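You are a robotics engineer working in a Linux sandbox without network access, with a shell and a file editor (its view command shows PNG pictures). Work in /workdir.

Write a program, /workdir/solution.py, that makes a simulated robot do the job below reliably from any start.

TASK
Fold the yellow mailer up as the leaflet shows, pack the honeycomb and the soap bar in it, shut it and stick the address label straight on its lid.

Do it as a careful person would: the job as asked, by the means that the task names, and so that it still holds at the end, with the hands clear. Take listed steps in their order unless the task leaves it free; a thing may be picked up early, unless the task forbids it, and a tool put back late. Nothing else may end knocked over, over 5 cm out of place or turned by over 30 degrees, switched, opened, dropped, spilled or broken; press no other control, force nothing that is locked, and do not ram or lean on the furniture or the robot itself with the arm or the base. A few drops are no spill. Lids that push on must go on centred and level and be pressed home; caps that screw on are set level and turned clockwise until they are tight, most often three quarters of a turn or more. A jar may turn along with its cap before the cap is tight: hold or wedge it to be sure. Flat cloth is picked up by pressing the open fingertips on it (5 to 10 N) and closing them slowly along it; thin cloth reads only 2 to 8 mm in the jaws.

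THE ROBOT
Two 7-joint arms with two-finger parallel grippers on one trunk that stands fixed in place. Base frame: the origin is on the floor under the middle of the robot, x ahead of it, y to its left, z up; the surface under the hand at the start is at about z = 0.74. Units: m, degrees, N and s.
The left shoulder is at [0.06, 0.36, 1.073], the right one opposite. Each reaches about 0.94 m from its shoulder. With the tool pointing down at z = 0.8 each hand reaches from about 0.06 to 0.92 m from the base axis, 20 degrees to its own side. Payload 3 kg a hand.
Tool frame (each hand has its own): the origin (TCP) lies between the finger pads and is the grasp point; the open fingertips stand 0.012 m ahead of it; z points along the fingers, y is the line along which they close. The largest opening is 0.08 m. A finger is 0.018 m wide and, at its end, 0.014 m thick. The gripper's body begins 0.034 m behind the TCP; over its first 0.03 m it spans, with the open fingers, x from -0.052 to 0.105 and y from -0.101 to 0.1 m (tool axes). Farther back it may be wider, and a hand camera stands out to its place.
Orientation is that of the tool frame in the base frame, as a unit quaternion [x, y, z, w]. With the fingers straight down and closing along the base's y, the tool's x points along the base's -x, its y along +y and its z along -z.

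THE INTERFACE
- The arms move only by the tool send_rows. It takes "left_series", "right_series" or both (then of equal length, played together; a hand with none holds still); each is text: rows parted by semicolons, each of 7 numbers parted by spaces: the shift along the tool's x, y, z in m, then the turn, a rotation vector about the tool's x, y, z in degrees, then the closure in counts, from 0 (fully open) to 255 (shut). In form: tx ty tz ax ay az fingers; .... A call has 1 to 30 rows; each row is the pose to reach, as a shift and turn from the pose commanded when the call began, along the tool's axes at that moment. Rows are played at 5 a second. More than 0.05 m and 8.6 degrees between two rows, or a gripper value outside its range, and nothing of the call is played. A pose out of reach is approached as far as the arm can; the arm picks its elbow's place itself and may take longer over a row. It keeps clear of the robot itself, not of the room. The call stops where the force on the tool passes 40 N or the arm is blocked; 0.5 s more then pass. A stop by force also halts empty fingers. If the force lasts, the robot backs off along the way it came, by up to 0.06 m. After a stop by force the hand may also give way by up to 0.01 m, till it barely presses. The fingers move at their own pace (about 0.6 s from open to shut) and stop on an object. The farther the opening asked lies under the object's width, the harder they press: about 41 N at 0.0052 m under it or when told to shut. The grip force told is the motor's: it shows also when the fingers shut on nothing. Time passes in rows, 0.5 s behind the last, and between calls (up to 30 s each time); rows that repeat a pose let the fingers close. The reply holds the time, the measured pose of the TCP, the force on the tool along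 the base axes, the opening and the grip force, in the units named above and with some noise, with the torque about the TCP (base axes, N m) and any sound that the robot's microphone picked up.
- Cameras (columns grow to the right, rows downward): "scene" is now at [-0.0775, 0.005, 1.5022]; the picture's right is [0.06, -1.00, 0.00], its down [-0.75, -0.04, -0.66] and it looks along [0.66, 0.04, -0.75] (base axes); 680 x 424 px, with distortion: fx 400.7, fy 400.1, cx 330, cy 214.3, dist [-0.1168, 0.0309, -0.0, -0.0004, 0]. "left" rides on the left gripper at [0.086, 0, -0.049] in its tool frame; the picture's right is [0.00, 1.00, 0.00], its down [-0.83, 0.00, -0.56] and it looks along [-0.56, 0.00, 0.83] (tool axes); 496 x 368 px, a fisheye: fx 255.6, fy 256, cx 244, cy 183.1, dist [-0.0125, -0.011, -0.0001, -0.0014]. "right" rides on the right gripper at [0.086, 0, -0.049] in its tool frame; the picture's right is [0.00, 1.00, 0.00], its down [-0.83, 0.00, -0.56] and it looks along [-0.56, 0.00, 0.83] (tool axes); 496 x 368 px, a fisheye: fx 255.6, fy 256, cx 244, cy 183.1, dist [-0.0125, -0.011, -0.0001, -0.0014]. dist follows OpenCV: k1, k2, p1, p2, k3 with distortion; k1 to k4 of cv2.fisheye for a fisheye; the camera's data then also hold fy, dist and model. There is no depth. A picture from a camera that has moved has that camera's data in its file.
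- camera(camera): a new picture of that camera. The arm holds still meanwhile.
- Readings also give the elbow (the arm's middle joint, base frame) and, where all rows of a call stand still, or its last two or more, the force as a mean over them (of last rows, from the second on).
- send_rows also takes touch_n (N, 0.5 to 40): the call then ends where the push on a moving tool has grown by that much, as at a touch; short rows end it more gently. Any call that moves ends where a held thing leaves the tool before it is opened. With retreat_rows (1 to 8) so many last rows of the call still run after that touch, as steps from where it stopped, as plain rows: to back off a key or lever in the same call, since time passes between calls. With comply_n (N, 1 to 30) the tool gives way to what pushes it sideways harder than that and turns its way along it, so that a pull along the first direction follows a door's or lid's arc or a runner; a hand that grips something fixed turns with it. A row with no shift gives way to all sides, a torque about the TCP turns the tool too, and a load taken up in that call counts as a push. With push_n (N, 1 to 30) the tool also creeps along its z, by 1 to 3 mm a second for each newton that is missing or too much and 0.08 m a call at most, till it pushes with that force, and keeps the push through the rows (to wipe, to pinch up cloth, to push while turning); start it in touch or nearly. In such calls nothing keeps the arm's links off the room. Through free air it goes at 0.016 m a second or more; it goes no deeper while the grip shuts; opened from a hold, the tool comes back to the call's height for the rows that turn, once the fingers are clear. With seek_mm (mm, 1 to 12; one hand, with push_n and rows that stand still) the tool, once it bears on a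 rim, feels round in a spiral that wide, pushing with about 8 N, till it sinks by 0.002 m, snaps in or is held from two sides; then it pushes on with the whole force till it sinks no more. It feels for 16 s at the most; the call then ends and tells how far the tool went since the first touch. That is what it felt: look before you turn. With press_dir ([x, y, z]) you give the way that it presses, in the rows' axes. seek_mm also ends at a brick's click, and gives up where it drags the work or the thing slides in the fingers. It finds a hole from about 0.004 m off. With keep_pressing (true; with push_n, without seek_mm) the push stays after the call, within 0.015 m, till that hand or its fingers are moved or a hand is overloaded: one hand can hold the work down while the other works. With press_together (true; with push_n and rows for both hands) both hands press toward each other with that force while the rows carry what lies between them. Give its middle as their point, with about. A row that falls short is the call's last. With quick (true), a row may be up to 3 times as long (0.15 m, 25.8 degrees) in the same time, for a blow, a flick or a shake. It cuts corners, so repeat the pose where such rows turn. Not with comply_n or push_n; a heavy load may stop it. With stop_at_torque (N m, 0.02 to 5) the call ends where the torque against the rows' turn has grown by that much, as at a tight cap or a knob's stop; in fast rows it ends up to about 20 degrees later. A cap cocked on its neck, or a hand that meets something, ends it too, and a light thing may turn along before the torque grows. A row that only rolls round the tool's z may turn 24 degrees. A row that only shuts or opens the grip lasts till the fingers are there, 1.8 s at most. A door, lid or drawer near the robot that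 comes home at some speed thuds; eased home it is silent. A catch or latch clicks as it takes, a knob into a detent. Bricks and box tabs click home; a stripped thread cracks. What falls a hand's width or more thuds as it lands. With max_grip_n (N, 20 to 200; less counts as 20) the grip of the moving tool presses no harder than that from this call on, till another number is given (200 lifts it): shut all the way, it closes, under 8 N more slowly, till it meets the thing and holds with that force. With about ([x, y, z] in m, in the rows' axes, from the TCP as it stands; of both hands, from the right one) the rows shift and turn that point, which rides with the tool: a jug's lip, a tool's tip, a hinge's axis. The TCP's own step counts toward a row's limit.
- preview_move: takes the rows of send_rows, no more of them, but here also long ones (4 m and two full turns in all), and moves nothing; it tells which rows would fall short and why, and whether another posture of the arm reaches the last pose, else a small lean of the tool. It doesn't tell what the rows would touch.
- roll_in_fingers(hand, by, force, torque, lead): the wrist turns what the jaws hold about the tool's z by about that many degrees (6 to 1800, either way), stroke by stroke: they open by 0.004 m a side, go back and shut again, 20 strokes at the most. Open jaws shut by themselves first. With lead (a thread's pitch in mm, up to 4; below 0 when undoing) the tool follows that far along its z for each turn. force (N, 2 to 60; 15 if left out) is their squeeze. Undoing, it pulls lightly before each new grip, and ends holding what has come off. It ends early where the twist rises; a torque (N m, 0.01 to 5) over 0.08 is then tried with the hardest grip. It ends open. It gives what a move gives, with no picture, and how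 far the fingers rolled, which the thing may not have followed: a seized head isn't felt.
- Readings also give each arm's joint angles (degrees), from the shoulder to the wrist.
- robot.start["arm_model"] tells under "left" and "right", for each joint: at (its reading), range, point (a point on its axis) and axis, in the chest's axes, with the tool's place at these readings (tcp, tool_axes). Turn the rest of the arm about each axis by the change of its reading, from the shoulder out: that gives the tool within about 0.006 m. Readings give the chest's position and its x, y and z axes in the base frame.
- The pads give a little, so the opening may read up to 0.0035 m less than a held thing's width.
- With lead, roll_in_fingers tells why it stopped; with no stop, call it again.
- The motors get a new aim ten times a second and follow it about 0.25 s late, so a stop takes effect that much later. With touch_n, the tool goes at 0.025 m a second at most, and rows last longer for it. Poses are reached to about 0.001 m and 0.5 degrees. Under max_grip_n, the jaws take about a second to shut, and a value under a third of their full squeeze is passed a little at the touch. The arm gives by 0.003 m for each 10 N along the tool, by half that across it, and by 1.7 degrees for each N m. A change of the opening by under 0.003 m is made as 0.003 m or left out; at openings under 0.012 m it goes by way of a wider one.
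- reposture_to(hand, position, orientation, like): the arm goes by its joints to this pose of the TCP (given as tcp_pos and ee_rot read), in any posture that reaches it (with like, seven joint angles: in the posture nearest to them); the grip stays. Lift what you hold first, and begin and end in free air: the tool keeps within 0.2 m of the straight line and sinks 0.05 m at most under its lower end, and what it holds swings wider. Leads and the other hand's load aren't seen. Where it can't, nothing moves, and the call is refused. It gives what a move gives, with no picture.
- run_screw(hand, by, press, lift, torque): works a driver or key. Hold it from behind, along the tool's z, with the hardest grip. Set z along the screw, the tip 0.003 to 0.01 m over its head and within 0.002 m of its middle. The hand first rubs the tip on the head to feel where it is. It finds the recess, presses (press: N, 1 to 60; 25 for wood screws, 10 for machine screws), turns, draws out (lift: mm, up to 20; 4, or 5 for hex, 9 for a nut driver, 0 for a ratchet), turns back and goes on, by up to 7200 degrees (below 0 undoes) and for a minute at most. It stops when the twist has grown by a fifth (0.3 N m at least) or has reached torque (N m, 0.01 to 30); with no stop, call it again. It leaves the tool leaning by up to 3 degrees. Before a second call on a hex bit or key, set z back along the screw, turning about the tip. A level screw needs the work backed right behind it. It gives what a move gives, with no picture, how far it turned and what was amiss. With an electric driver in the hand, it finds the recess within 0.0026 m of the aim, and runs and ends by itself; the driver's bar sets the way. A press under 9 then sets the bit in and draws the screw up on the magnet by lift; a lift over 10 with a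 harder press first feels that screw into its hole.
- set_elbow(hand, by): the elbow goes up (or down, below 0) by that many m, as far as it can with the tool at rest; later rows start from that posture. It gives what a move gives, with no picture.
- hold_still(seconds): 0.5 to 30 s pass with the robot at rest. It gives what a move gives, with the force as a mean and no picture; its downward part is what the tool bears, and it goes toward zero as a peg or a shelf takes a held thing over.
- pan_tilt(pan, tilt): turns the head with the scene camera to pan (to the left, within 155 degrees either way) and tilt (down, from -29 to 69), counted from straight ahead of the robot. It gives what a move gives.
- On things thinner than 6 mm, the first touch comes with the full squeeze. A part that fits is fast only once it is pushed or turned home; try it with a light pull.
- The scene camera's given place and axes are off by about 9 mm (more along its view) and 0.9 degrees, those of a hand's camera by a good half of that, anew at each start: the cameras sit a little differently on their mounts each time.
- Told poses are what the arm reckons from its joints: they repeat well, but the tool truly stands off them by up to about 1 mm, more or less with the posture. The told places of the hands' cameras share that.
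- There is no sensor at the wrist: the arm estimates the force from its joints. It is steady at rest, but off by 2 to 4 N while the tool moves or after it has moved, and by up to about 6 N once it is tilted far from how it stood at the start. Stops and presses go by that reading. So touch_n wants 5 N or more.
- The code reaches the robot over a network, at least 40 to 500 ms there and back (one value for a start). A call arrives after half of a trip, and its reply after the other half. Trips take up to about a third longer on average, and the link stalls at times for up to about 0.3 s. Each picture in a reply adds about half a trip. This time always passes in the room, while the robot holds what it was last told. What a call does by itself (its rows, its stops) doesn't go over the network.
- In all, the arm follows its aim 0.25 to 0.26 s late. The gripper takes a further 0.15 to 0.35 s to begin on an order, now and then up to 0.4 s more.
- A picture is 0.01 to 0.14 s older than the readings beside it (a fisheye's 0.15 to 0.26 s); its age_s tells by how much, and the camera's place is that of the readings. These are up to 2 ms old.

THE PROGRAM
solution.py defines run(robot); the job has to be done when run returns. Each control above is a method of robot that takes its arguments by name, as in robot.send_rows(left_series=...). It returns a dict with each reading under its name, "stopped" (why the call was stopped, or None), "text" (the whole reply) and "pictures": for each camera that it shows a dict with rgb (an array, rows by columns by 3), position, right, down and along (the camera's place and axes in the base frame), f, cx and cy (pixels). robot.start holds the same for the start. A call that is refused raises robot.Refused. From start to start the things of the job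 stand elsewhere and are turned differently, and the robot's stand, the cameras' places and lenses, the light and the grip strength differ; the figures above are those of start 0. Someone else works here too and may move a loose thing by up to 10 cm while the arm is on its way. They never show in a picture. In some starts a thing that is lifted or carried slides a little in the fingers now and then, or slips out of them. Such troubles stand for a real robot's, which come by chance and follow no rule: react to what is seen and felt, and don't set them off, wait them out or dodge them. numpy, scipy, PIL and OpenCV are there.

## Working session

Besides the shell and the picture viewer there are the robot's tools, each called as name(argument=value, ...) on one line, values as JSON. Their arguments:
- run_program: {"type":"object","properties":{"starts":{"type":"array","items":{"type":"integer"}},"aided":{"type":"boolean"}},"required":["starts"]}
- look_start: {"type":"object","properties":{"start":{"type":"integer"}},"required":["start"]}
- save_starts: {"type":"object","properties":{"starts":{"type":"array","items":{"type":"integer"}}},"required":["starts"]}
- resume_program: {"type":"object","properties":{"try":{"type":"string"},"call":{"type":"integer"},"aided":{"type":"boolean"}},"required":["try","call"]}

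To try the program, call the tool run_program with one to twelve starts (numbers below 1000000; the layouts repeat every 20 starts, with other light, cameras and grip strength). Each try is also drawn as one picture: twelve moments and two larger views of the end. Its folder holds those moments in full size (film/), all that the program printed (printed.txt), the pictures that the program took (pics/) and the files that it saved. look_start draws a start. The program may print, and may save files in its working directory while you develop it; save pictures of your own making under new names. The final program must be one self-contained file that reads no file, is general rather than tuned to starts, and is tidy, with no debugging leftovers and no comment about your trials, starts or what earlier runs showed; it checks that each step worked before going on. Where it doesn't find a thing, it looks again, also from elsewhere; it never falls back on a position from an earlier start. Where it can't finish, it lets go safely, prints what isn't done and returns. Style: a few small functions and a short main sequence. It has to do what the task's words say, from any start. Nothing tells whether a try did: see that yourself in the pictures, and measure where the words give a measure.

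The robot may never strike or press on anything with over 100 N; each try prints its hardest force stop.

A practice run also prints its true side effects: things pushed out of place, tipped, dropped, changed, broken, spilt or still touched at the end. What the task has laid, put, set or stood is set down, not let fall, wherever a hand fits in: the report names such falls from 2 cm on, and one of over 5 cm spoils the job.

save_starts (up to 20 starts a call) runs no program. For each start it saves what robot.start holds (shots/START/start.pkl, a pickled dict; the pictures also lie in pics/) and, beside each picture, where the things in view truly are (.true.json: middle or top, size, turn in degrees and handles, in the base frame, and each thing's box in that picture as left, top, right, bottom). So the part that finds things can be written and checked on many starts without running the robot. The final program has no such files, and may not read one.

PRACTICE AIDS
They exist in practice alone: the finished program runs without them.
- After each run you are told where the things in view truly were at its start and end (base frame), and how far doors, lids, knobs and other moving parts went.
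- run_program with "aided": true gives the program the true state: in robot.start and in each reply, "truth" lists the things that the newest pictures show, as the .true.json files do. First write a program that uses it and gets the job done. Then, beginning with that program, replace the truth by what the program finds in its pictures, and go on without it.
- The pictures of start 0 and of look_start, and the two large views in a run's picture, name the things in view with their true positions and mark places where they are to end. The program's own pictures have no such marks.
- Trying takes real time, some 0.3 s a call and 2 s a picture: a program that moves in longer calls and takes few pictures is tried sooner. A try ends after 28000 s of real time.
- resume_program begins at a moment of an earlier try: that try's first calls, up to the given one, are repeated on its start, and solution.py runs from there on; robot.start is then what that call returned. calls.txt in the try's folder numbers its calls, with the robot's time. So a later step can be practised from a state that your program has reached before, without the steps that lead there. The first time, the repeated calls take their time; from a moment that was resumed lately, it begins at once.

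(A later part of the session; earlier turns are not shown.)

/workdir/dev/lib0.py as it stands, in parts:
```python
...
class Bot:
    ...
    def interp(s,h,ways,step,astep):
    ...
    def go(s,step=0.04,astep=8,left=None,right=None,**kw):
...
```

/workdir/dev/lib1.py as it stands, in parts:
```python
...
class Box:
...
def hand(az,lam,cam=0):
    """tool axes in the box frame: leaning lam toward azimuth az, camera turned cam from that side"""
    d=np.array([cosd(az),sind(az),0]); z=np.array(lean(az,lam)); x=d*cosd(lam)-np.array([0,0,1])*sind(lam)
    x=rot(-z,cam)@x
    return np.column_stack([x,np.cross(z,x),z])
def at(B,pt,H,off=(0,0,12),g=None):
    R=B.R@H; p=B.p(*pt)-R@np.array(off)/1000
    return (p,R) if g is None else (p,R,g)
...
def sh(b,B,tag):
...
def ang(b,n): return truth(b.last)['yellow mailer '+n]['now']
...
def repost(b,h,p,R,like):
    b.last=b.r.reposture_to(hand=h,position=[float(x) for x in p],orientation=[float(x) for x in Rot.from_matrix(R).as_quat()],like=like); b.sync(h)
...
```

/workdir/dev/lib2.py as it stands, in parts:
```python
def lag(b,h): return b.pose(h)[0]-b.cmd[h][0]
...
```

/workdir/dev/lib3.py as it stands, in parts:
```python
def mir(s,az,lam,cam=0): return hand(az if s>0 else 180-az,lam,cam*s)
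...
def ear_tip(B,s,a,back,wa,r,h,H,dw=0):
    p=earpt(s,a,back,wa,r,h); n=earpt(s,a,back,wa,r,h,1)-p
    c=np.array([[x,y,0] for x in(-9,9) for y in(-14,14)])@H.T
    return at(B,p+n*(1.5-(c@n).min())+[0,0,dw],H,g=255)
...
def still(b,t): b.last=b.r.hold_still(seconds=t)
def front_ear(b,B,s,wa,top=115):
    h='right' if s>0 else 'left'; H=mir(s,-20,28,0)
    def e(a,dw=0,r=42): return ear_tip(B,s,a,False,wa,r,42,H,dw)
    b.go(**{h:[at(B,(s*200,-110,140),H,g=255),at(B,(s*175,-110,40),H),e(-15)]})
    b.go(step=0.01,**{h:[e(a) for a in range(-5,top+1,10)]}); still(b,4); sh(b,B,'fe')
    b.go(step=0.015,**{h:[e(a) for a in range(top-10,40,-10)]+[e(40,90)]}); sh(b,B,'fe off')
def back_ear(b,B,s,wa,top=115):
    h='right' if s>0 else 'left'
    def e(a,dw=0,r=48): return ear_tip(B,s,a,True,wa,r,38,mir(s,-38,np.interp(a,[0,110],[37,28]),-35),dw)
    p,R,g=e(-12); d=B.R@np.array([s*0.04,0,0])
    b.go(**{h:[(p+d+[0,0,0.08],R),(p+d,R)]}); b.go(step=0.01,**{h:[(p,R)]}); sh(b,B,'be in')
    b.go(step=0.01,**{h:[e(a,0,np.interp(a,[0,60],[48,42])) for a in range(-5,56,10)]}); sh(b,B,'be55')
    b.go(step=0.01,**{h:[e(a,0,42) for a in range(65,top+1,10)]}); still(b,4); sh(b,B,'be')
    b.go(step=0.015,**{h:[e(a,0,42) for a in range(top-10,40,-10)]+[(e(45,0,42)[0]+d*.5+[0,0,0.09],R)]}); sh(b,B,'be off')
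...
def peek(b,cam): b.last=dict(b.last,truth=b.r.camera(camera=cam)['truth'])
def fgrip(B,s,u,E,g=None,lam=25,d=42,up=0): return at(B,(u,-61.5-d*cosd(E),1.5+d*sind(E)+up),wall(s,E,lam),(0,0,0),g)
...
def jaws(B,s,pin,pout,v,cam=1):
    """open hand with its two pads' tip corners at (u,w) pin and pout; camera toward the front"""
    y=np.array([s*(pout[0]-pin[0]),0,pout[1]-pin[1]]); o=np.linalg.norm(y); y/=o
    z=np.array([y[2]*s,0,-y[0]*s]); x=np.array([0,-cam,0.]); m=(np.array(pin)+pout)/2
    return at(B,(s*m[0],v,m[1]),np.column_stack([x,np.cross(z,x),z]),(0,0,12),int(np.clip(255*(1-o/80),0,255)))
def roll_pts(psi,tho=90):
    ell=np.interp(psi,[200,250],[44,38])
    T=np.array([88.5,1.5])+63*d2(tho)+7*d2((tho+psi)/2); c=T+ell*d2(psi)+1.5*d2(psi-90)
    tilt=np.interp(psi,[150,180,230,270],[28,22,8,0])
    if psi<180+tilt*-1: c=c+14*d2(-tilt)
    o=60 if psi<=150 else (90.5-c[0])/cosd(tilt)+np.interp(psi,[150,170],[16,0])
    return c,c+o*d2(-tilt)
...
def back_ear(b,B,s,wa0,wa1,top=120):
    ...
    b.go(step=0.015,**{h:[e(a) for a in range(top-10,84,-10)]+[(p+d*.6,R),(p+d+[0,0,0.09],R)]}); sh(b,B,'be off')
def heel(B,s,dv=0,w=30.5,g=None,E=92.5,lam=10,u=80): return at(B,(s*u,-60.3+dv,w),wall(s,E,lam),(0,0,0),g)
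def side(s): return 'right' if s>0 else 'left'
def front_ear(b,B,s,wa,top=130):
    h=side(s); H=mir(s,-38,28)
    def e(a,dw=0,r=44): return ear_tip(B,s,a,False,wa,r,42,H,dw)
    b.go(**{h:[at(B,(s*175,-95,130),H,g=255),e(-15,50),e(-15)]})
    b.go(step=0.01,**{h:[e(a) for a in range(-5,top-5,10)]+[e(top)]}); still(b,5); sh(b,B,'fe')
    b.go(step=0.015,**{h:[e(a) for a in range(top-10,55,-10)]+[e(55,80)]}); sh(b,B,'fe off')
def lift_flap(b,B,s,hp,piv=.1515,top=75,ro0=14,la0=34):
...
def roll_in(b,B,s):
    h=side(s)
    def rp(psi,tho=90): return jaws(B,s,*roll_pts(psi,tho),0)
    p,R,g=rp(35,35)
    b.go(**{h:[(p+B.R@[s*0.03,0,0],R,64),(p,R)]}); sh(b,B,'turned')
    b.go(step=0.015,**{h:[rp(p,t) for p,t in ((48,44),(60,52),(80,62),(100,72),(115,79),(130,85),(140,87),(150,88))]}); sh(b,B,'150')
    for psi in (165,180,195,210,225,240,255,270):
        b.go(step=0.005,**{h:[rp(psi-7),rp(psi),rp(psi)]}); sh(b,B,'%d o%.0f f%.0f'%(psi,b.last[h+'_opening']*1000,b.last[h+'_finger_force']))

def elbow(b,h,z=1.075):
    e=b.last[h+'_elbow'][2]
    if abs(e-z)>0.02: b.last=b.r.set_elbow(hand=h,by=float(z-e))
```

resume_program(try="045_start0", call=117, aided=true)

```text
start 0: the program ran to its end; ended at 265 s after 14 calls; force stops 0; side effects: hp box front is still touched; hp box right front ear is still touched; hp box left inner is still touched; picture: runs/046_start0/film.png
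truly, at the start (base frame, m): yellow mailer middle [0.515, 0.03, 0.741], turned -97.0 degrees; honeycomb middle [0.651, 0.3, 0.75], turned 115.0 degrees; yellow mailer inside top [0.519, 0.029, 0.743], turned -97.0 degrees; soap bar middle [0.652, 0.439, 0.749], turned 99.0 degrees; address label middle [0.5, -0.268, 0.815], turned -104.0 degrees; yellow mailer left inner wall middle [0.539, 0.218, 0.741], turned to 0.0 degrees (shut 90.0, open 0.0); yellow mailer left wall top middle [0.535, 0.184, 0.741], turned to 0.0 degrees (shut 90.0, open 0.0); yellow mailer left outer wall middle [0.53, 0.149, 0.741], turned to 0.0 degrees (shut 90.0, open 0.0); yellow mailer right front ear middle [0.409, -0.069, 0.741], turned to -0.0 degrees (shut 90.0, open 0.0); yellow mailer left front ear middle [0.438, 0.153, 0.741], turned to -0.0 degrees (shut 90.0, open 0.0); yellow mailer right outer wall middle [0.499, -0.089, 0.741], turned to 0.0 degrees (shut 90.0, open 0.0); yellow mailer front wall middle [0.423, 0.042, 0.741], turned to 0.0 degrees (shut 90.0, open 0.0); yellow mailer left back ear middle [0.62, 0.13, 0.741], turned to 0.0 degrees (shut 90.0, open 0.0); yellow mailer right wall top middle [0.494, -0.124, 0.741], turned to 0.0 degrees (shut 90.0, open 0.0); yellow mailer right inner wall middle [0.49, -0.158, 0.741], turned to 0.0 degrees (shut 90.0, open 0.0); yellow mailer right back ear middle [0.591, -0.093, 0.741], turned to 0.0 degrees (shut 90.0, open 0.0)
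truly, at the end (base frame, m): yellow mailer middle [0.473, 0.157, 0.742], turned -90.0 degrees; honeycomb middle [0.651, 0.3, 0.75], turned 115.0 degrees; yellow mailer inside top [0.477, 0.157, 0.743], turned -90.0 degrees; soap bar middle [0.652, 0.439, 0.749], turned 99.0 degrees; address label middle [0.5, -0.268, 0.815], turned -104.0 degrees; yellow mailer left inner wall middle [0.473, 0.228, 0.782], turned to 107.8 degrees (shut 90.0, open 0.0); yellow mailer left outer wall middle [0.473, 0.246, 0.774], turned to 88.6 degrees (shut 90.0, open 0.0); yellow mailer right front ear middle [0.413, 0.044, 0.773], turned to -0.5 degrees (shut 90.0, open 0.0); yellow mailer left wall top middle [0.474, 0.244, 0.807], turned to 48.6 degrees (shut 90.0, open 0.0); yellow mailer left front ear middle [0.44, 0.241, 0.772], turned to 89.5 degrees (shut 90.0, open 0.0); yellow mailer left back ear middle [0.511, 0.242, 0.775], turned to 89.3 degrees (shut 90.0, open 0.0); yellow mailer right outer wall middle [0.474, 0.037, 0.742], turned to 0.6 degrees (shut 90.0, open 0.0); yellow mailer front wall middle [0.413, 0.156, 0.774], turned to 91.2 degrees (shut 90.0, open 0.0); yellow mailer right wall top middle [0.474, 0.002, 0.743], turned to 1.0 degrees (shut 90.0, open 0.0); yellow mailer right back ear middle [0.513, 0.063, 0.774], turned to 70.6 degrees (shut 90.0, open 0.0); yellow mailer back wall middle [0.539, 0.157, 0.773], turned to 83.9 degrees (shut 90.0, open 0.0)
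truly, parts that move: yellow mailer left inner wall turns from 90 (shut) to 0 (open) degrees: 0 at the start, 0 to 123.9 on the way, 107.8 at the end; yellow mailer left wall top turns from 90 (shut) to 0 (open) degrees: 0 at the start, -0.1 to 63.8 on the way, 48.6 at the end; yellow mailer left outer wall turns from 90 (shut) to 0 (open) degrees: 0 at the start, 0 to 90.4 on the way, 88.6 at the end; yellow mailer right front ear turns from 90 (shut) to 0 (open) degrees: -0 at the start, -1.8 to -0 on the way, -0.5 at the end; yellow mailer left front ear turns from 90 (shut) to 0 (open) degrees: -0 at the start, -0 to 133.3 on the way, 89.5 at the end; yellow mailer right outer wall turns from 90 (shut) to 0 (open) degrees: 0 at the start, 0 to 2.3 on the way, 0.6 at the end; yellow mailer front wall turns from 90 (shut) to 0 (open) degrees: 0 at the start, 0 to 91.4 on the way, 91.2 at the end; yellow mailer left back ear turns from 90 (shut) to 0 (open) degrees: 0 at the start, 0 to 116.8 on the way, 89.3 at the end
start   l e[0,0,0] F[4,-4,7] r e[0,0,0] F[-4,-1,0] F=90 B=80 lfe=90 rfe=-1 lbe=90 rbe=72 Lo=90 Lt=51 Li=124 Ro=1 Rt=1 lw=-1 | [0.473, 0.151, 0.742] y-90 t0
0.0111
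loose   l e[1,0,0] F[4,-4,5] r e[0,0,0] F[-4,0,0] F=90 B=81 lfe=90 rfe=-1 lbe=90 rbe=72 Lo=90 Lt=49 Li=120 Ro=1 Rt=1 lw=-1 | [0.474, 0.151, 0.742] y-90 t0
0.0212
open    l e[-1,-1,-2] F[1,-3,2] r e[2,0,0] F[2,-1,0] F=82 B=82 lfe=90 rfe=-1 lbe=90 rbe=60 Lo=90 Lt=48 Li=116 Rt=1 Ri=1 | [0.474, 0.158, 0.741] y-90 t0
land    l e[-2,-1,-2] F[0,-3,2] r e[1,0,2] F[3,-2,5] F=82 B=82 lfe=90 rfe=-1 lbe=90 rbe=59 Lo=90 Lt=48 Li=116 Rt=1 Ri=1 | [0.474, 0.159, 0.742] y-89 t0
drag20  l e[-2,-1,-2] F[0,-3,2] r e[2,0,0] F[2,0,2] F=82 B=90 lfe=90 rfe=-1 lbe=90 rbe=60 Lo=90 Lt=48 Li=116 Rt=1 lw=-1 | [0.474, 0.158, 0.741] y-90 t0
drag10  l e[-1,-1,-2] F[1,-3,2] r e[2,0,1] F[2,0,2] F=82 B=91 lfe=90 rfe=-1 lbe=90 rbe=65 Lo=90 Lt=48 Li=116 Rt=1 lw=-1 | [0.474, 0.158, 0.742] y-90 t0
drag0   l e[-1,-1,-2] F[1,-2,2] r e[1,1,1] F[3,-2,2] F=82 B=91 lfe=90 rfe=-1 lbe=90 rbe=69 Lo=90 Lt=48 Li=116 Rt=1 lw=-1 | [0.474, 0.158, 0.742] y-90 t0
shut    l e[-2,-1,-2] F[1,-3,1] r e[1,1,2] F[3,1,3] F=91 B=85 lfe=90 rfe=-1 lbe=90 rbe=70 Lo=90 Lt=49 Li=116 Rt=1 lw=-1 | [0.473, 0.158, 0.742] y-89 t1
g205 o16.0 f2 l e[-3,0,-2] F[-4,-1,2] r e[2,0,2] F[6,0,4] F=91 B=85 lfe=90 rfe=-1 lbe=90 rbe=70 Lo=90 Lt=52 Li=118 Rt=1 lw=-1 | [0.473, 0.157, 0.742] y-90 t0
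g215 o10.7 f4 l e[0,0,0] F[-2,0,0] r e[0,0,0] F[4,-2,-1] F=91 B=85 lfe=90 lbe=90 rbe=71 Lo=90 Lt=55 Li=122 Rt=1 lw=-1 | [0.473, 0.156, 0.742] y-90 t0
      ! stopped in row 1 (left hand): the held thing left the tool; the commanded pose is now the measured one
g222 o10.9 f5 l e[-2,0,0] F[-5,0,-2] r e[2,0,0] F[8,-4,1] F=91 B=85 lfe=90 lbe=90 rbe=71 Lo=90 Lt=56 Li=121 Ro=0 Rt=1 lw=-1 | [0.474, 0.155, 0.743] y-90 t1
g230 o9.0 f12 l e[-3,0,-1] F[-6,-1,-2] r e[2,0,0] F[8,-4,1] F=91 B=85 lfe=90 lbe=90 rbe=71 Lo=90 Lt=59 Li=121 Ro=1 Rt=1 lw=-1 | [0.474, 0.154, 0.743] y-90 t1
g255 o8.8 f41 l e[-2,1,0] F[-6,0,-1] r e[2,1,0] F[9,-3,2] F=91 B=85 lfe=90 lbe=90 rbe=71 Lo=90 Lt=59 Li=120 Ro=1 Rt=1 lw=-1 | [0.474, 0.154, 0.743] y-90 t1
let go  l e[0,0,0] F[1,-2,1] r e[0,1,0] F[1,-2,0] F=91 B=84 lfe=90 rfe=-0 lbe=89 rbe=71 Lo=89 Lt=49 Li=108 Ro=1 Rt=1 lw=-1 | [0.473, 0.157, 0.742] y-90 t0
```

```bash
cd /workdir; cat > dev/e26.py <<'E'
def run(robot):
    b=Bot(robot); b.grip['right']=255
    B=Box(0.473,0.157,-90)
    def pn(w,o): return jaws(B,-1,(85.5-o/2,w),(85.5+o/2,w),0)
    sh(b,B,'start'); print(b.last['left_opening'])
    b.go(left=[pn(27,24),pn(27,18),pn(27,12),pn(27,12),pn(27,12)]); sh(b,B,'pinch'); print(b.last['left_opening'])
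    for w in (23,21,19,17,15,13):
        b.go(step=0.002,left=[pn(w,12)]*2); sh(b,B,'w%d'%w)
    b.go(left=[pn(13,0)]*4); sh(b,B,'tight'); print(b.last['left_opening'])
    b.go(left=[pn(13,30)]*3+[pn(30,30)]); sh(b,B,'let go')
    b.go(right=[heel(B,1,0,32,10)]*4+[heel(B,1,0,100,10)],left=[pn(120,30)]); peek(b,'scene'); peek(b,'left'); sh(b,B,'free')
E
cat dev/lib0.py dev/lib1.py dev/lib2.py dev/lib3.py dev/e26.py > solution.py; tail -3 runs/046_start0/calls.txt
```

```text
129 263.0 s send_rows
130 264.9 s send_rows
131 265.0 s camera
```

resume_program(try="046_start0", call=130, aided=true)

```text
start 0: the program crashed; ended at 274 s after 7 calls; force stops 0; side effects: hp box front is still touched; hp box right front ear is still touched; hp box left inner is still touched; hp box right back ear is still touched; hp box left roll is still touched; picture: runs/047_start0/film.png
truly, at the start (base frame, m): yellow mailer middle [0.515, 0.03, 0.741], turned -97.0 degrees; honeycomb middle [0.651, 0.3, 0.75], turned 115.0 degrees; yellow mailer inside top [0.519, 0.029, 0.743], turned -97.0 degrees; soap bar middle [0.652, 0.439, 0.749], turned 99.0 degrees; address label middle [0.5, -0.268, 0.815], turned -104.0 degrees; yellow mailer left inner wall middle [0.539, 0.218, 0.741], turned to 0.0 degrees (shut 90.0, open 0.0); yellow mailer left wall top middle [0.535, 0.184, 0.741], turned to 0.0 degrees (shut 90.0, open 0.0); yellow mailer left outer wall middle [0.53, 0.149, 0.741], turned to 0.0 degrees (shut 90.0, open 0.0); yellow mailer right front ear middle [0.409, -0.069, 0.741], turned to -0.0 degrees (shut 90.0, open 0.0); yellow mailer left front ear middle [0.438, 0.153, 0.741], turned to -0.0 degrees (shut 90.0, open 0.0);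 yellow mailer right outer wall middle [0.499, -0.089, 0.741], turned to 0.0 degrees (shut 90.0, open 0.0); yellow mailer front wall middle [0.423, 0.042, 0.741], turned to 0.0 degrees (shut 90.0, open 0.0); yellow mailer left back ear middle [0.62, 0.13, 0.741], turned to 0.0 degrees (shut 90.0, open 0.0); yellow mailer right wall top middle [0.494, -0.124, 0.741], turned to 0.0 degrees (shut 90.0, open 0.0); yellow mailer right inner wall middle [0.49, -0.158, 0.741], turned to 0.0 degrees (shut 90.0, open 0.0); yellow mailer right back ear middle [0.591, -0.093, 0.741], turned to 0.0 degrees (shut 90.0, open 0.0)
truly, at the end (base frame, m): yellow mailer middle [0.473, 0.157, 0.742], turned -89.0 degrees; honeycomb middle [0.651, 0.3, 0.75], turned 115.0 degrees; yellow mailer inside top [0.477, 0.157, 0.743], turned -89.0 degrees; soap bar middle [0.652, 0.439, 0.749], turned 99.0 degrees; address label middle [0.5, -0.268, 0.815], turned -104.0 degrees; yellow mailer left outer wall middle [0.472, 0.245, 0.773], turned to 89.8 degrees (shut 90.0, open 0.0); yellow mailer left inner wall middle [0.472, 0.238, 0.776], turned to 108.2 degrees (shut 90.0, open 0.0); yellow mailer right front ear middle [0.413, 0.044, 0.772], turned to -0.9 degrees (shut 90.0, open 0.0); yellow mailer left wall top middle [0.472, 0.242, 0.806], turned to 69.6 degrees (shut 90.0, open 0.0); yellow mailer left front ear middle [0.439, 0.242, 0.771], turned to 89.6 degrees (shut 90.0, open 0.0); yellow mailer left back ear middle [0.51, 0.242, 0.775], turned to 89.6 degrees (shut 90.0, open 0.0); yellow mailer right outer wall middle [0.474, 0.037, 0.742], turned to 0.6 degrees (shut 90.0, open 0.0); yellow mailer front wall middle [0.412, 0.156, 0.773], turned to 91.3 degrees (shut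 90.0, open 0.0); yellow mailer right wall top middle [0.475, 0.002, 0.743], turned to 1.0 degrees (shut 90.0, open 0.0); yellow mailer right back ear middle [0.514, 0.063, 0.775], turned to 69.9 degrees (shut 90.0, open 0.0); yellow mailer back wall middle [0.539, 0.158, 0.773], turned to 83.3 degrees (shut 90.0, open 0.0)
truly, parts that move: yellow mailer left inner wall turns from 90 (shut) to 0 (open) degrees: 0 at the start, 0 to 123.9 on the way, 108.2 at the end; yellow mailer left wall top turns from 90 (shut) to 0 (open) degrees: 0 at the start, 0 to 69.6 on the way, 69.6 at the end; yellow mailer left outer wall turns from 90 (shut) to 0 (open) degrees: 0 at the start, 0 to 90.4 on the way, 89.8 at the end; yellow mailer right front ear turns from 90 (shut) to 0 (open) degrees: -0 at the start, -1.1 to -0 on the way, -0.9 at the end; yellow mailer left front ear turns from 90 (shut) to 0 (open) degrees: -0 at the start, -0 to 90.1 on the way, 89.6 at the end; yellow mailer right outer wall turns from 90 (shut) to 0 (open) degrees: 0 at the start, 0 to 0.7 on the way, 0.6 at the end; yellow mailer front wall turns from 90 (shut) to 0 (open) degrees: 0 at the start, 0 to 91.3 on the way, 91.3 at the end; yellow mailer left back ear turns from 90 (shut) to 0 (open) degrees: 0 at the start, 0 to 90 on the way, 89.6 at the end
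e=90 rfe=-1 lbe=90 rbe=71 Lo=90 Lt=55 Li=121 Ro=1 Rt=1 | [0.473, 0.157, 0.742] y-89 t0
w21     l e[1,0,2] F[3,-3,7] r e[0,0,0] F[1,-2,-1] F=91 B=84 lfe=90 rfe=-1 lbe=90 rbe=71 Lo=90 Lt=57 Li=120 Ro=1 Rt=1 | [0.473, 0.157, 0.742] y-89 t0
w19     l e[1,0,3] F[2,-3,10] r e[0,0,0] F[1,-1,-2] F=91 B=84 lfe=90 rfe=-1 lbe=90 rbe=70 Lo=90 Lt=61 Li=117 Ro=1 Rt=1 | [0.473, 0.157, 0.742] y-89 t0
w17     l e[0,0,4] F[5,-5,14] r e[0,0,0] F[0,0,-3] F=91 B=84 lfe=90 rfe=-1 lbe=90 rbe=70 Lo=90 Lt=69 Li=108 Ro=1 Rt=1 | [0.473, 0.157, 0.742] y-89 t0
w15     l e[1,0,6] F[4,-6,20] r e[0,0,0] F[1,-1,-2] F=91 B=84 lfe=90 rfe=-1 lbe=90 rbe=70 Lo=90 Lt=70 Li=108 Ro=1 Rt=1 | [0.473, 0.157, 0.742] y-89 t0
w13     l e[1,1,8] F[3,-8,27] r e[0,0,0] F[0,0,-2] F=91 B=83 lfe=90 rfe=-1 lbe=90 rbe=70 Lo=90 Lt=70 Li=108 Ro=1 Rt=1 | [0.473, 0.157, 0.742] y-89 t0
solution.py:232: RuntimeWarning: invalid value encountered in divide
  y=np.array([s*(pout[0]-pin[0]),0,pout[1]-pin[1]]); o=np.linalg.norm(y); y/=o
  r = _umath_linalg.det(a, signature=signature)
Traceback (most recent call last):
  File "solution.py", line 299, in run
    b.go(left=[pn(13,0)]*4); sh(b,B,'tight'); print(b.last['left_opening'])
    ~~~~^^^^^^^^^^^^^^^^^^^
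  File "solution.py", line 35, in go
    P={h:s.interp(h,w,step,astep) for h,w in (('left',left),('right',right)) if w}
         ~~~~~~~~^^^^^^^^^^^^^^^^
  File "solution.py", line 26, in interp
    rv=Rot.from_matrix(R.T@Q).as_rotvec()
       ~~~~~~~~~~~~~~~^^^^^^^
  File "scipy/spatial/transform/_rotation.pyx", line 1159, in scipy.spatial.transform._rotation.Rotation.from_matrix
numpy.linalg.LinAlgError: SVD did not converge
```

```bash
cd /workdir
python3 - <<'E'
s=open('/workdir/dev/lib3.py').read()
s+='''
def pinch(B,s,w,o,v=0,u=85.5): return at(B,(s*u,v,w),hand(-90,0),(0,0,12),int(255*(1-o/80)))
'''
open('/workdir/dev/lib3.py','w').write(s)
E
cat > dev/e26.py <<'E'
def run(robot):
    b=Bot(robot); b.grip['right']=255
    B=Box(0.473,0.157,-90)
    def pn(w,o): return pinch(B,-1,w,o)
    def hl(dv,w,g=None): return heel(B,1,dv,w,g,E=96)
    b.go(left=[pn(27,24),pn(27,18),pn(27,13),pn(27,13),pn(27,13)]); sh(b,B,'pinch'); print(b.last['left_opening'])
    b.go(right=[heel(B,1,0,32,10)]*4+[hl(0,48),hl(20,48)]); sh(b,B,'open')
    b.go(step=0.002,right=[hl(20,33)]); sh(b,B,'land')
    for dv,w in ((10,32),(0,31)):
        b.go(step=0.003,right=[hl(dv,w)]); sh(b,B,'drag%d'%dv)
    b.go(right=[hl(0,31,255)]*6); sh(b,B,'shut'); print(b.last['right_opening'])
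    for w in (21,18,15,13):
        b.go(step=0.002,left=[pn(w,13)]*2); sh(b,B,'w%d'%w)
    b.go(left=[pn(13,0)]*4); sh(b,B,'tight'); print(b.last['left_opening'])
    b.go(left=[pn(13,30)]*3+[pn(30,30)]); sh(b,B,'let go')
    b.go(right=[hl(0,32,10)]*4+[hl(0,100,10)],left=[pn(120,30)]); peek(b,'scene'); peek(b,'left'); sh(b,B,'free')
E
cat dev/lib0.py dev/lib1.py dev/lib2.py dev/lib3.py dev/e26.py > solution.py
```

```text
(no output)
```

resume_program(try="046_start0", call=130, aided=true)

```text
start 0: the program ran to its end; ended at 290 s after 15 calls; force stops 0; side effects: none; picture: runs/048_start0/film.png
truly, at the start (base frame, m): yellow mailer middle [0.515, 0.03, 0.741], turned -97.0 degrees; honeycomb middle [0.651, 0.3, 0.75], turned 115.0 degrees; yellow mailer inside top [0.519, 0.029, 0.743], turned -97.0 degrees; soap bar middle [0.652, 0.439, 0.749], turned 99.0 degrees; address label middle [0.5, -0.268, 0.815], turned -104.0 degrees; yellow mailer left inner wall middle [0.539, 0.218, 0.741], turned to 0.0 degrees (shut 90.0, open 0.0); yellow mailer left wall top middle [0.535, 0.184, 0.741], turned to 0.0 degrees (shut 90.0, open 0.0); yellow mailer left outer wall middle [0.53, 0.149, 0.741], turned to 0.0 degrees (shut 90.0, open 0.0); yellow mailer right front ear middle [0.409, -0.069, 0.741], turned to -0.0 degrees (shut 90.0, open 0.0); yellow mailer left front ear middle [0.438, 0.153, 0.741], turned to -0.0 degrees (shut 90.0, open 0.0); yellow mailer right outer wall middle [0.499, -0.089, 0.741], turned to 0.0 degrees (shut 90.0, open 0.0); yellow mailer front wall middle [0.423, 0.042, 0.741], turned to 0.0 degrees (shut 90.0, open 0.0); yellow mailer left back ear middle [0.62, 0.13, 0.741], turned to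 0.0 degrees (shut 90.0, open 0.0); yellow mailer right wall top middle [0.494, -0.124, 0.741], turned to 0.0 degrees (shut 90.0, open 0.0); yellow mailer right inner wall middle [0.49, -0.158, 0.741], turned to 0.0 degrees (shut 90.0, open 0.0); yellow mailer right back ear middle [0.591, -0.093, 0.741], turned to 0.0 degrees (shut 90.0, open 0.0)
truly, at the end (base frame, m): yellow mailer middle [0.476, 0.161, 0.741], turned -90.0 degrees; honeycomb middle [0.651, 0.3, 0.75], turned 115.0 degrees; yellow mailer inside top [0.48, 0.161, 0.743], turned -90.0 degrees; soap bar middle [0.652, 0.439, 0.749], turned 99.0 degrees; address label middle [0.5, -0.268, 0.815], turned -104.0 degrees; yellow mailer left inner wall middle [0.476, 0.261, 0.809], turned to 71.2 degrees (shut 90.0, open 0.0); yellow mailer right front ear middle [0.401, 0.048, 0.768], turned to -1.3 degrees (shut 90.0, open 0.0); yellow mailer left wall top middle [0.475, 0.289, 0.794], turned to 34.6 degrees (shut 90.0, open 0.0); yellow mailer left lid wing middle [0.567, 0.261, 0.862], turned to -1.4 degrees (shut 90.0, open 0.0); yellow mailer left front ear middle [0.425, 0.251, 0.78], turned to 77.4 degrees (shut 90.0, open 0.0); yellow mailer left back ear middle [0.518, 0.252, 0.777], turned to 76.3 degrees (shut 90.0, open 0.0); yellow mailer left outer wall middle [0.476, 0.269, 0.766], turned to 50.7 degrees (shut 90.0, open 0.0); yellow mailer front wall middle [0.401, 0.16, 0.769], turned to 63.6 degrees (shut 90.0, open 0.0); yellow mailer right outer wall middle [0.476, 0.041, 0.742], turned to 0.6 degrees (shut 90.0, open 0.0); yellow mailer right back ear middle [0.519, 0.067, 0.777], turned to 71.1 degrees (shut 90.0, open 0.0); yellow mailer lid middle [0.567, 0.161, 0.861], turned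 to -0.7 degrees (shut 90.0, open 0.0)
truly, parts that move: yellow mailer left inner wall turns from 90 (shut) to 0 (open) degrees: 0 at the start, 0 to 122.4 on the way, 71.2 at the end; yellow mailer left wall top turns from 90 (shut) to 0 (open) degrees: 0 at the start, 0 to 67.7 on the way, 34.6 at the end; yellow mailer left outer wall turns from 90 (shut) to 0 (open) degrees: 0 at the start, 0 to 90.4 on the way, 50.7 at the end; yellow mailer right front ear turns from 90 (shut) to 0 (open) degrees: -0 at the start, -2.8 to -0 on the way, -1.3 at the end; yellow mailer left front ear turns from 90 (shut) to 0 (open) degrees: -0 at the start, -0 to 90 on the way, 77.4 at the end; yellow mailer right outer wall turns from 90 (shut) to 0 (open) degrees: 0 at the start, 0 to 0.6 on the way, 0.6 at the end; yellow mailer front wall turns from 90 (shut) to 0 (open) degrees: 0 at the start, 0 to 91.4 on the way, 63.6 at the end; yellow mailer left back ear turns from 90 (shut) to 0 (open) degrees: 0 at the start, 0 to 89.9 on the way, 76.3 at the end
pinch   l e[1,0,0] F[6,-2,1] r e[-1,0,0] F[-1,-1,1] F=91 B=84 lfe=90 rfe=-1 lbe=90 rbe=71 Lo=90 Lt=53 Li=122 Ro=1 Rt=1 | [0.473, 0.158, 0.743] y-89 t1
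0.0134
open    l e[0,0,0] F[-1,-2,0] r e[1,0,0] F[2,-2,0] F=83 B=84 lfe=90 rfe=-1 lbe=90 rbe=72 Lo=90 Lt=55 Li=119 Rt=1 | [0.473, 0.16, 0.742] y-90 t0
land    l e[0,0,0] F[-1,-2,0] r e[0,1,4] F[4,-5,10] F=83 B=85 lfe=90 rfe=-1 lbe=90 rbe=71 Lo=90 Lt=55 Li=119 Rt=1 | [0.473, 0.16, 0.742] y-90 t0
drag10  l e[-1,0,0] F[-1,-3,0] r e[0,3,4] F[3,2,6] F=83 B=91 lfe=90 rfe=-1 lbe=90 rbe=72 Lo=90 Lt=55 Li=119 Rt=1 | [0.473, 0.16, 0.742] y-90 t0
drag0   l e[-1,0,0] F[-2,-3,0] r e[0,3,4] F[2,4,6] F=83 B=91 lfe=90 rfe=-1 lbe=90 rbe=76 Lo=90 Lt=55 Li=119 Rt=1 | [0.472, 0.16, 0.742] y-91 t0
shut    l e[-1,0,0] F[-2,-1,1] r e[0,1,4] F[4,-2,5] F=91 B=91 lfe=90 rfe=-2 lbe=90 rbe=78 Lo=90 Lt=54 Li=119 Rt=1 | [0.474, 0.16, 0.742] y-90 t0
0.0034
w21     l e[-1,0,2] F[-2,-1,6] r e[-1,1,3] F[4,-2,5] F=91 B=91 lfe=90 rfe=-2 lbe=90 rbe=77 Lo=90 Lt=54 Li=119 Rt=1 | [0.474, 0.16, 0.742] y-90 t0
w18     l e[0,0,5] F[-5,-4,15] r e[-1,1,3] F[5,-2,6] F=91 B=91 lfe=90 rfe=-2 lbe=90 rbe=76 Lo=90 Lt=56 Li=118 Rt=1 | [0.474, 0.16, 0.741] y-90 t0
w15     l e[0,1,7] F[-2,-5,24] r e[-1,1,3] F[2,1,2] F=91 B=90 lfe=90 rfe=-2 lbe=90 rbe=75 Lo=90 Lt=61 Li=113 Rt=1 | [0.474, 0.16, 0.742] y-90 t0
w13     l e[0,1,9] F[-3,-6,30] r e[-1,1,3] F[2,0,4] F=91 B=90 lfe=90 rfe=-2 lbe=90 rbe=74 Lo=90 Lt=66 Li=108 Rt=1 | [0.474, 0.16, 0.741] y-90 t0
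tight   l e[-2,1,9] F[-5,-6,25] r e[0,1,3] F[4,1,5] F=91 B=90 lfe=90 rfe=-3 lbe=90 rbe=72 Lo=90 Lt=68 Li=112 Rt=1 | [0.474, 0.159, 0.741] y-90 t0
0.009
let go  l e[1,0,1] F[0,-2,0] r e[-1,1,4] F[1,-1,7] F=91 B=90 lfe=90 rfe=-2 lbe=90 rbe=73 Lo=90 Lt=58 Li=101 Rt=1 | [0.474, 0.16, 0.742] y-90 t0
free    l e[0,0,0] F[0,-1,0] r e[1,0,0] F[1,1,-2] F=64 lfe=77 rfe=-1 lbe=76 rbe=71 Lo=51 Lt=35 Li=71 Ro=1 lid=-1 lw=-1 | [0.476, 0.161, 0.741] y-90 t0
```

```bash
cd /workdir; python3 - <<'E'
s=open('/workdir/dev/lib3.py').read()
s=s.replace("ell=np.interp(psi,[200,250],[44,38])","ell=44")
s=s.replace("def heel(B,s,dv=0,w=30.5,g=None,E=92.5,","def heel(B,s,dv=0,w=31,g=None,E=96,")
s=s.replace("for psi in (165,180,195,210,225,240,255,270):","for psi in (180,210,240,255,270):")
s=s.replace("b.go(step=0.005,**{h:[rp(psi-7),rp(psi),rp(psi)]})","b.go(step=0.005,**{h:[rp(x) for x in range(psi-(25 if psi<250 else 10),psi+1,5)]+[rp(psi)]})")
s+='''
OUT=[-70,85,90,135,-60,60,-40]
def set_heel(b,B,s):
    h=side(s)
    b.go(step=0.01,**{h:[heel(B,s,30,50,10)]}); b.go(step=0.003,**{h:[heel(B,s,30,36)]}); sh(b,B,'land')
    b.go(step=0.003,**{h:[heel(B,s,15,33),heel(B,s,0,31)]+[heel(B,s,g=255)]*6}); sh(b,B,'heel')
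'''
open('/workdir/dev/lib3.py','w').write(s)
E
cat > dev/e27.py <<'E'
def run(robot):
    b=Bot(robot); b.grip['left']=255; b.grip['right']=255
    B=Box(0.47,0.15,-90)
    b.go(right=[at(B,(180,-30,200),hand(0,10))])
    repost(b,'right',*at(B,(180,-30,200),hand(0,10)),OUT); elbow(b,'right')
    b.go(left=[fgrip(B,-1,-55,90,d=44)],right=[heel(B,1,30,100,10)])
    set_heel(b,B,1)
    b.go(left=[fgrip(B,-1,-55,90,150,d=44)]*4+[fgrip(B,-1,-55,90,d=44,up=80),at(B,(-170,-60,180),hand(180,0))]); sh(b,B,'free')
    repost(b,'left',*at(B,(-220,0,180),hand(180,10)),OUT); sh(b,B,'repost')
    back_ear(b,B,-1,88,88,133)
    front_ear(b,B,-1,91,133)
    lift_flap(b,B,-1,lambda C:heel(C,1,g=255),top=85)
    if ang(b,'left outer wall')<20: return
    roll_in(b,B,-1)
E
cat dev/lib0.py dev/lib1.py dev/lib2.py dev/lib3.py dev/e27.py > solution.py; sed -n 70,75p runs/043_start0/calls.txt
```

```text
70 124.8 s send_rows
71 130.4 s hold_still
72 134.1 s send_rows
73 134.2 s camera
74 137.1 s send_rows
75 139.0 s send_rows
```

resume_program(try="043_start0", call=72, aided=true)

```text
start 0: the program ran to its end; ended at 220 s after 31 calls; force stops 0; side effects: hp box front is still touched; hp box right front ear is still touched; hp box right back ear is still touched; picture: runs/049_start0/film.png
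truly, at the start (base frame, m): yellow mailer middle [0.515, 0.03, 0.741], turned -97.0 degrees; honeycomb middle [0.651, 0.3, 0.75], turned 115.0 degrees; yellow mailer inside top [0.519, 0.029, 0.743], turned -97.0 degrees; soap bar middle [0.652, 0.439, 0.749], turned 99.0 degrees; address label middle [0.5, -0.268, 0.815], turned -104.0 degrees; yellow mailer left inner wall middle [0.539, 0.218, 0.741], turned to 0.0 degrees (shut 90.0, open 0.0); yellow mailer left wall top middle [0.535, 0.184, 0.741], turned to 0.0 degrees (shut 90.0, open 0.0); yellow mailer left outer wall middle [0.53, 0.149, 0.741], turned to 0.0 degrees (shut 90.0, open 0.0); yellow mailer right front ear middle [0.409, -0.069, 0.741], turned to -0.0 degrees (shut 90.0, open 0.0); yellow mailer left front ear middle [0.438, 0.153, 0.741], turned to -0.0 degrees (shut 90.0, open 0.0); yellow mailer right outer wall middle [0.499, -0.089, 0.741], turned to 0.0 degrees (shut 90.0, open 0.0); yellow mailer front wall middle [0.423, 0.042, 0.741], turned to 0.0 degrees (shut 90.0, open 0.0); yellow mailer left back ear middle [0.62, 0.13, 0.741], turned to 0.0 degrees (shut 90.0, open 0.0); yellow mailer right wall top middle [0.494, -0.124, 0.741], turned to 0.0 degrees (shut 90.0, open 0.0); yellow mailer right inner wall middle [0.49, -0.158, 0.741], turned to 0.0 degrees (shut 90.0, open 0.0); yellow mailer right back ear middle [0.591, -0.093, 0.741], turned to 0.0 degrees (shut 90.0, open 0.0)
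truly, at the end (base frame, m): yellow mailer middle [0.469, 0.148, 0.742], turned -90.0 degrees; honeycomb middle [0.651, 0.3, 0.75], turned 115.0 degrees; yellow mailer inside top [0.473, 0.148, 0.744], turned -90.0 degrees; soap bar middle [0.652, 0.439, 0.749], turned 99.0 degrees; address label middle [0.5, -0.268, 0.815], turned -104.0 degrees; yellow mailer right front ear middle [0.409, 0.036, 0.773], turned to -0.2 degrees (shut 90.0, open 0.0); yellow mailer left inner wall middle [0.468, 0.337, 0.742], turned to -0.2 degrees (shut 90.0, open 0.0); yellow mailer front wall middle [0.409, 0.148, 0.774], turned to 92.2 degrees (shut 90.0, open 0.0); yellow mailer right outer wall middle [0.469, 0.028, 0.743], turned to 0.8 degrees (shut 90.0, open 0.0); yellow mailer right back ear middle [0.505, 0.057, 0.773], turned to 76.2 degrees (shut 90.0, open 0.0); yellow mailer left wall top middle [0.468, 0.303, 0.742], turned to -0.1 degrees (shut 90.0, open 0.0); yellow mailer right wall top middle [0.469, -0.007, 0.743], turned to 1.3 degrees (shut 90.0, open 0.0); yellow mailer left outer wall middle [0.468, 0.268, 0.742], turned to 0.1 degrees (shut 90.0, open 0.0); yellow mailer right inner wall middle [0.469, -0.041, 0.745], turned to 1.3 degrees (shut 90.0, open 0.0); yellow mailer back wall middle [0.531, 0.148, 0.773], turned to 88.8 degrees (shut 90.0, open 0.0); yellow mailer left front ear middle [0.435, 0.24, 0.772], turned to 75.4 degrees (shut 90.0, open 0.0)
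truly, parts that move: yellow mailer left inner wall turns from 90 (shut) to 0 (open) degrees: 0 at the start, -0.8 to 8 on the way, -0.2 at the end; yellow mailer left wall top turns from 90 (shut) to 0 (open) degrees: 0 at the start, -1.3 to 8.2 on the way, -0.1 at the end; yellow mailer left outer wall turns from 90 (shut) to 0 (open) degrees: 0 at the start, -2 to 3 on the way, 0.1 at the end; yellow mailer right front ear turns from 90 (shut) to 0 (open) degrees: -0 at the start, -0.2 to -0 on the way, -0.2 at the end; yellow mailer left front ear turns from 90 (shut) to 0 (open) degrees: -0 at the start, -0 to 130.2 on the way, 75.4 at the end; yellow mailer right outer wall turns from 90 (shut) to 0 (open) degrees: 0 at the start, 0 to 2.3 on the way, 0.8 at the end; yellow mailer front wall turns from 90 (shut) to 0 (open) degrees: 0 at the start, 0 to 92.4 on the way, 92.2 at the end; yellow mailer left back ear turns from 90 (shut) to 0 (open) degrees: 0 at the start, 0 to 130.2 on the way, 75.2 at the end
land    l e[0,0,1] F[0,-1,0] r e[-1,1,6] F[5,-1,12] F=89 B=66 rbe=72 Ro=0 | [0.471, 0.149, 0.743] y-90 t1
heel    l e[1,0,-1] F[-1,-1,-1] r e[-1,1,3] F[1,1,8] F=91 B=91 rbe=73 Ro=1 | [0.47, 0.149, 0.743] y-89 t1
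free    l e[0,0,0] F[1,-1,0] r e[-1,1,4] F[2,2,8] F=92 B=90 rbe=73 Ro=1 | [0.469, 0.149, 0.742] y-89 t0
      ! left hand out of reach, approached as far as the arm can: row 8 (row 8: joint 5, 6 at its end (1 is at the shoulder); short by 0.012 m and 2.0 degrees)
repost  l e[0,0,0] F[0,1,2] r e[-1,1,4] F[1,1,9] F=92 B=89 rbe=75 Ro=1 lid=-13 lw=-1 | [0.469, 0.149, 0.742] y-89 t1
be in   l e[1,1,0] F[-3,-1,0] r e[-1,1,4] F[1,1,9] F=92 rbe=75 Ro=1 lw=-1 | [0.469, 0.149, 0.742] y-89 t1
be55    l e[0,0,0] F[-3,0,1] r e[-1,1,4] F[2,1,10] F=92 lbe=50 rbe=74 Ro=1 lw=-1 | [0.469, 0.149, 0.742] y-89 t0
be95    l e[0,1,0] F[-2,-1,0] r e[-1,1,4] F[1,0,10] F=92 lbe=93 rbe=74 Ro=1 lw=-1 | [0.469, 0.149, 0.742] y-89 t1
be      l e[0,0,0] F[-2,-2,2] r e[-1,1,4] F[2,0,10] F=92 B=89 lbe=130 rbe=74 Ro=1 lw=-1 | [0.469, 0.148, 0.742] y-89 t1
be off  l e[0,0,0] F[0,-2,0] r e[-1,1,4] F[2,-1,11] F=92 B=89 lbe=75 rbe=74 Ro=1 lw=-1 | [0.469, 0.148, 0.742] y-90 t0
fe      l e[0,0,0] F[-3,0,2] r e[-1,1,4] F[2,-2,10] F=92 B=89 lfe=130 lbe=75 rbe=76 Ro=1 lw=-1 | [0.47, 0.147, 0.742] y-90 t0
fe off  l e[1,0,0] F[1,-1,-1] r e[-1,1,4] F[3,-1,10] F=92 lfe=112 lbe=75 rbe=76 Ro=1 lw=-1 | [0.47, 0.148, 0.742] y-90 t1
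rolled  l e[1,0,0] F[0,-2,0] r e[0,0,2] F[1,-2,5] F=92 B=90 lfe=111 rbe=74 Ro=2 Rt=8 Ri=2 | [0.467, 0.144, 0.773] y-89 t12
under   l e[-2,0,0] F[-5,-2,2] r e[2,1,0] F[7,-1,2] F=92 B=90 lbe=75 rbe=71 Lo=3 Lt=8 Li=8 Ro=2 Rt=4 Ri=2 | [0.467, 0.14, 0.762] y-89 t8
th15    l e[1,0,-1] F[1,1,2] r e[0,0,1] F[3,-1,1] F=92 lfe=76 lbe=75 rbe=71 Lo=-2 Lt=-1 Li=-1 Ro=2 Rt=1 Ri=1 | [0.466, 0.144, 0.751] y-89 t5
th30    l e[0,0,0] F[-2,-3,1] r e[-1,0,4] F[6,-3,10] F=92 lfe=75 lbe=75 rbe=74 Ro=1 Rt=1 Ri=1 | [0.467, 0.147, 0.743] y-89 t2
th85    l e[1,0,0] F[-1,-3,1] r e[-1,0,4] F[2,-1,12] F=92 lfe=75 lbe=75 rbe=76 Ro=1 Rt=1 Ri=1 lw=-2 | [0.469, 0.148, 0.742] y-90 t1
flap off l e[0,0,0] F[0,-2,1] r e[-1,0,4] F[2,0,12] F=92 B=89 lfe=75 rbe=76 Ro=1 Rt=1 Ri=1 | [0.469, 0.148, 0.742] y-90 t1
```

```bash
cd /workdir; head -16 runs/049_start0/printed.txt | cut -c1-200; tail -12 runs/049_start0/calls.txt | tr '\n' ';'
```

```text
land    l e[0,0,1] F[0,-1,0] r e[-1,1,6] F[5,-1,12] F=89 B=66 rbe=72 Ro=0 | [0.471, 0.149, 0.743] y-90 t1
heel    l e[1,0,-1] F[-1,-1,-1] r e[-1,1,3] F[1,1,8] F=91 B=91 rbe=73 Ro=1 | [0.47, 0.149, 0.743] y-89 t1
free    l e[0,0,0] F[1,-1,0] r e[-1,1,4] F[2,2,8] F=92 B=90 rbe=73 Ro=1 | [0.469, 0.149, 0.742] y-89 t0
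      ! left hand out of reach, approached as far as the arm can: row 8 (row 8: joint 5, 6 at its end (1 is at the shoulder); short by 0.012 m and 2.0 degrees)
repost  l e[0,0,0] F[0,1,2] r e[-1,1,4] F[1,1,9] F=92 B=89 rbe=75 Ro=1 lid=-13 lw=-1 | [0.469, 0.149, 0.742] y-89 t1
be in   l e[1,1,0] F[-3,-1,0] r e[-1,1,4] F[1,1,9] F=92 rbe=75 Ro=1 lw=-1 | [0.469, 0.149, 0.742] y-89 t1
be55    l e[0,0,0] F[-3,0,1] r e[-1,1,4] F[2,1,10] F=92 lbe=50 rbe=74 Ro=1 lw=-1 | [0.469, 0.149, 0.742] y-89 t0
be95    l e[0,1,0] F[-2,-1,0] r e[-1,1,4] F[1,0,10] F=92 lbe=93 rbe=74 Ro=1 lw=-1 | [0.469, 0.149, 0.742] y-89 t1
be      l e[0,0,0] F[-2,-2,2] r e[-1,1,4] F[2,0,10] F=92 B=89 lbe=130 rbe=74 Ro=1 lw=-1 | [0.469, 0.148, 0.742] y-89 t1
be off  l e[0,0,0] F[0,-2,0] r e[-1,1,4] F[2,-1,11] F=92 B=89 lbe=75 rbe=74 Ro=1 lw=-1 | [0.469, 0.148, 0.742] y-90 t0
fe      l e[0,0,0] F[-3,0,2] r e[-1,1,4] F[2,-2,10] F=92 B=89 lfe=130 lbe=75 rbe=76 Ro=1 lw=-1 | [0.47, 0.147, 0.742] y-90 t0
fe off  l e[1,0,0] F[1,-1,-1] r e[-1,1,4] F[3,-1,10] F=92 lfe=112 lbe=75 rbe=76 Ro=1 lw=-1 | [0.47, 0.148, 0.742] y-90 t1
rolled  l e[1,0,0] F[0,-2,0] r e[0,0,2] F[1,-2,5] F=92 B=90 lfe=111 rbe=74 Ro=2 Rt=8 Ri=2 | [0.467, 0.144, 0.773] y-89 t12
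under   l e[-2,0,0] F[-5,-2,2] r e[2,1,0] F[7,-1,2] F=92 B=90 lbe=75 rbe=71 Lo=3 Lt=8 Li=8 Ro=2 Rt=4 Ri=2 | [0.467, 0.14, 0.762] y-89 t8
th15    l e[1,0,-1] F[1,1,2] r e[0,0,1] F[3,-1,1] F=92 lfe=76 lbe=75 rbe=71 Lo=-2 Lt=-1 Li=-1 Ro=2 Rt=1 Ri=1 | [0.466, 0.144, 0.751] y-89 t5
th30    l e[0,0,0] F[-2,-3,1] r e[-1,0,4] F[6,-3,10] F=92 lfe=75 lbe=75 rbe=74 Ro=1 Rt=1 Ri=1 | [0.467, 0.147, 0.743] y-89 t2
92 190.6 s hold_still;93 193.8 s send_rows;94 195.6 s send_rows;95 198.7 s set_elbow;96 200.7 s send_rows;97 203.6 s send_rows;98 205.4 s send_rows;99 207.3 s send_rows;100 212.0 s send_rows;101 213.1 s send_rows;102 216.8 s hold_still;103 220.0 s send_rows;
```

```bash
cd /workdir
cat > dev/e28.py <<'E'
def run(robot):
    b=Bot(robot); b.grip['left']=255; b.grip['right']=255
    B=Box(0.47,0.148,-90); s=-1
    H=mir(s,-60,15)
    def e(a,dw=0,r=44): return ear_tip(B,s,a,False,92,r,44,H,dw)
    b.go(left=[e(55,60),e(55)]); b.go(step=0.01,left=[e(a) for a in range(65,136,10)]); sh(b,B,'135')
    for a in (142,149,156,163):
        b.go(step=0.01,left=[e(a)]*3); sh(b,B,'%d'%a)
        if -(B.R.T@lag(b,'left'))[1]<-0.004: break
    still(b,8)
    b.go(step=0.015,left=[e(a) for a in range(140,55,-10)]+[e(55,80)]); sh(b,B,'off')
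    b.go(right=[heel(B,1,0,36,255,92)]); sh(b,B,'eased')
E
cat dev/lib0.py dev/lib1.py dev/lib2.py dev/lib3.py dev/e28.py > solution.py
```

```text
(no output)
```

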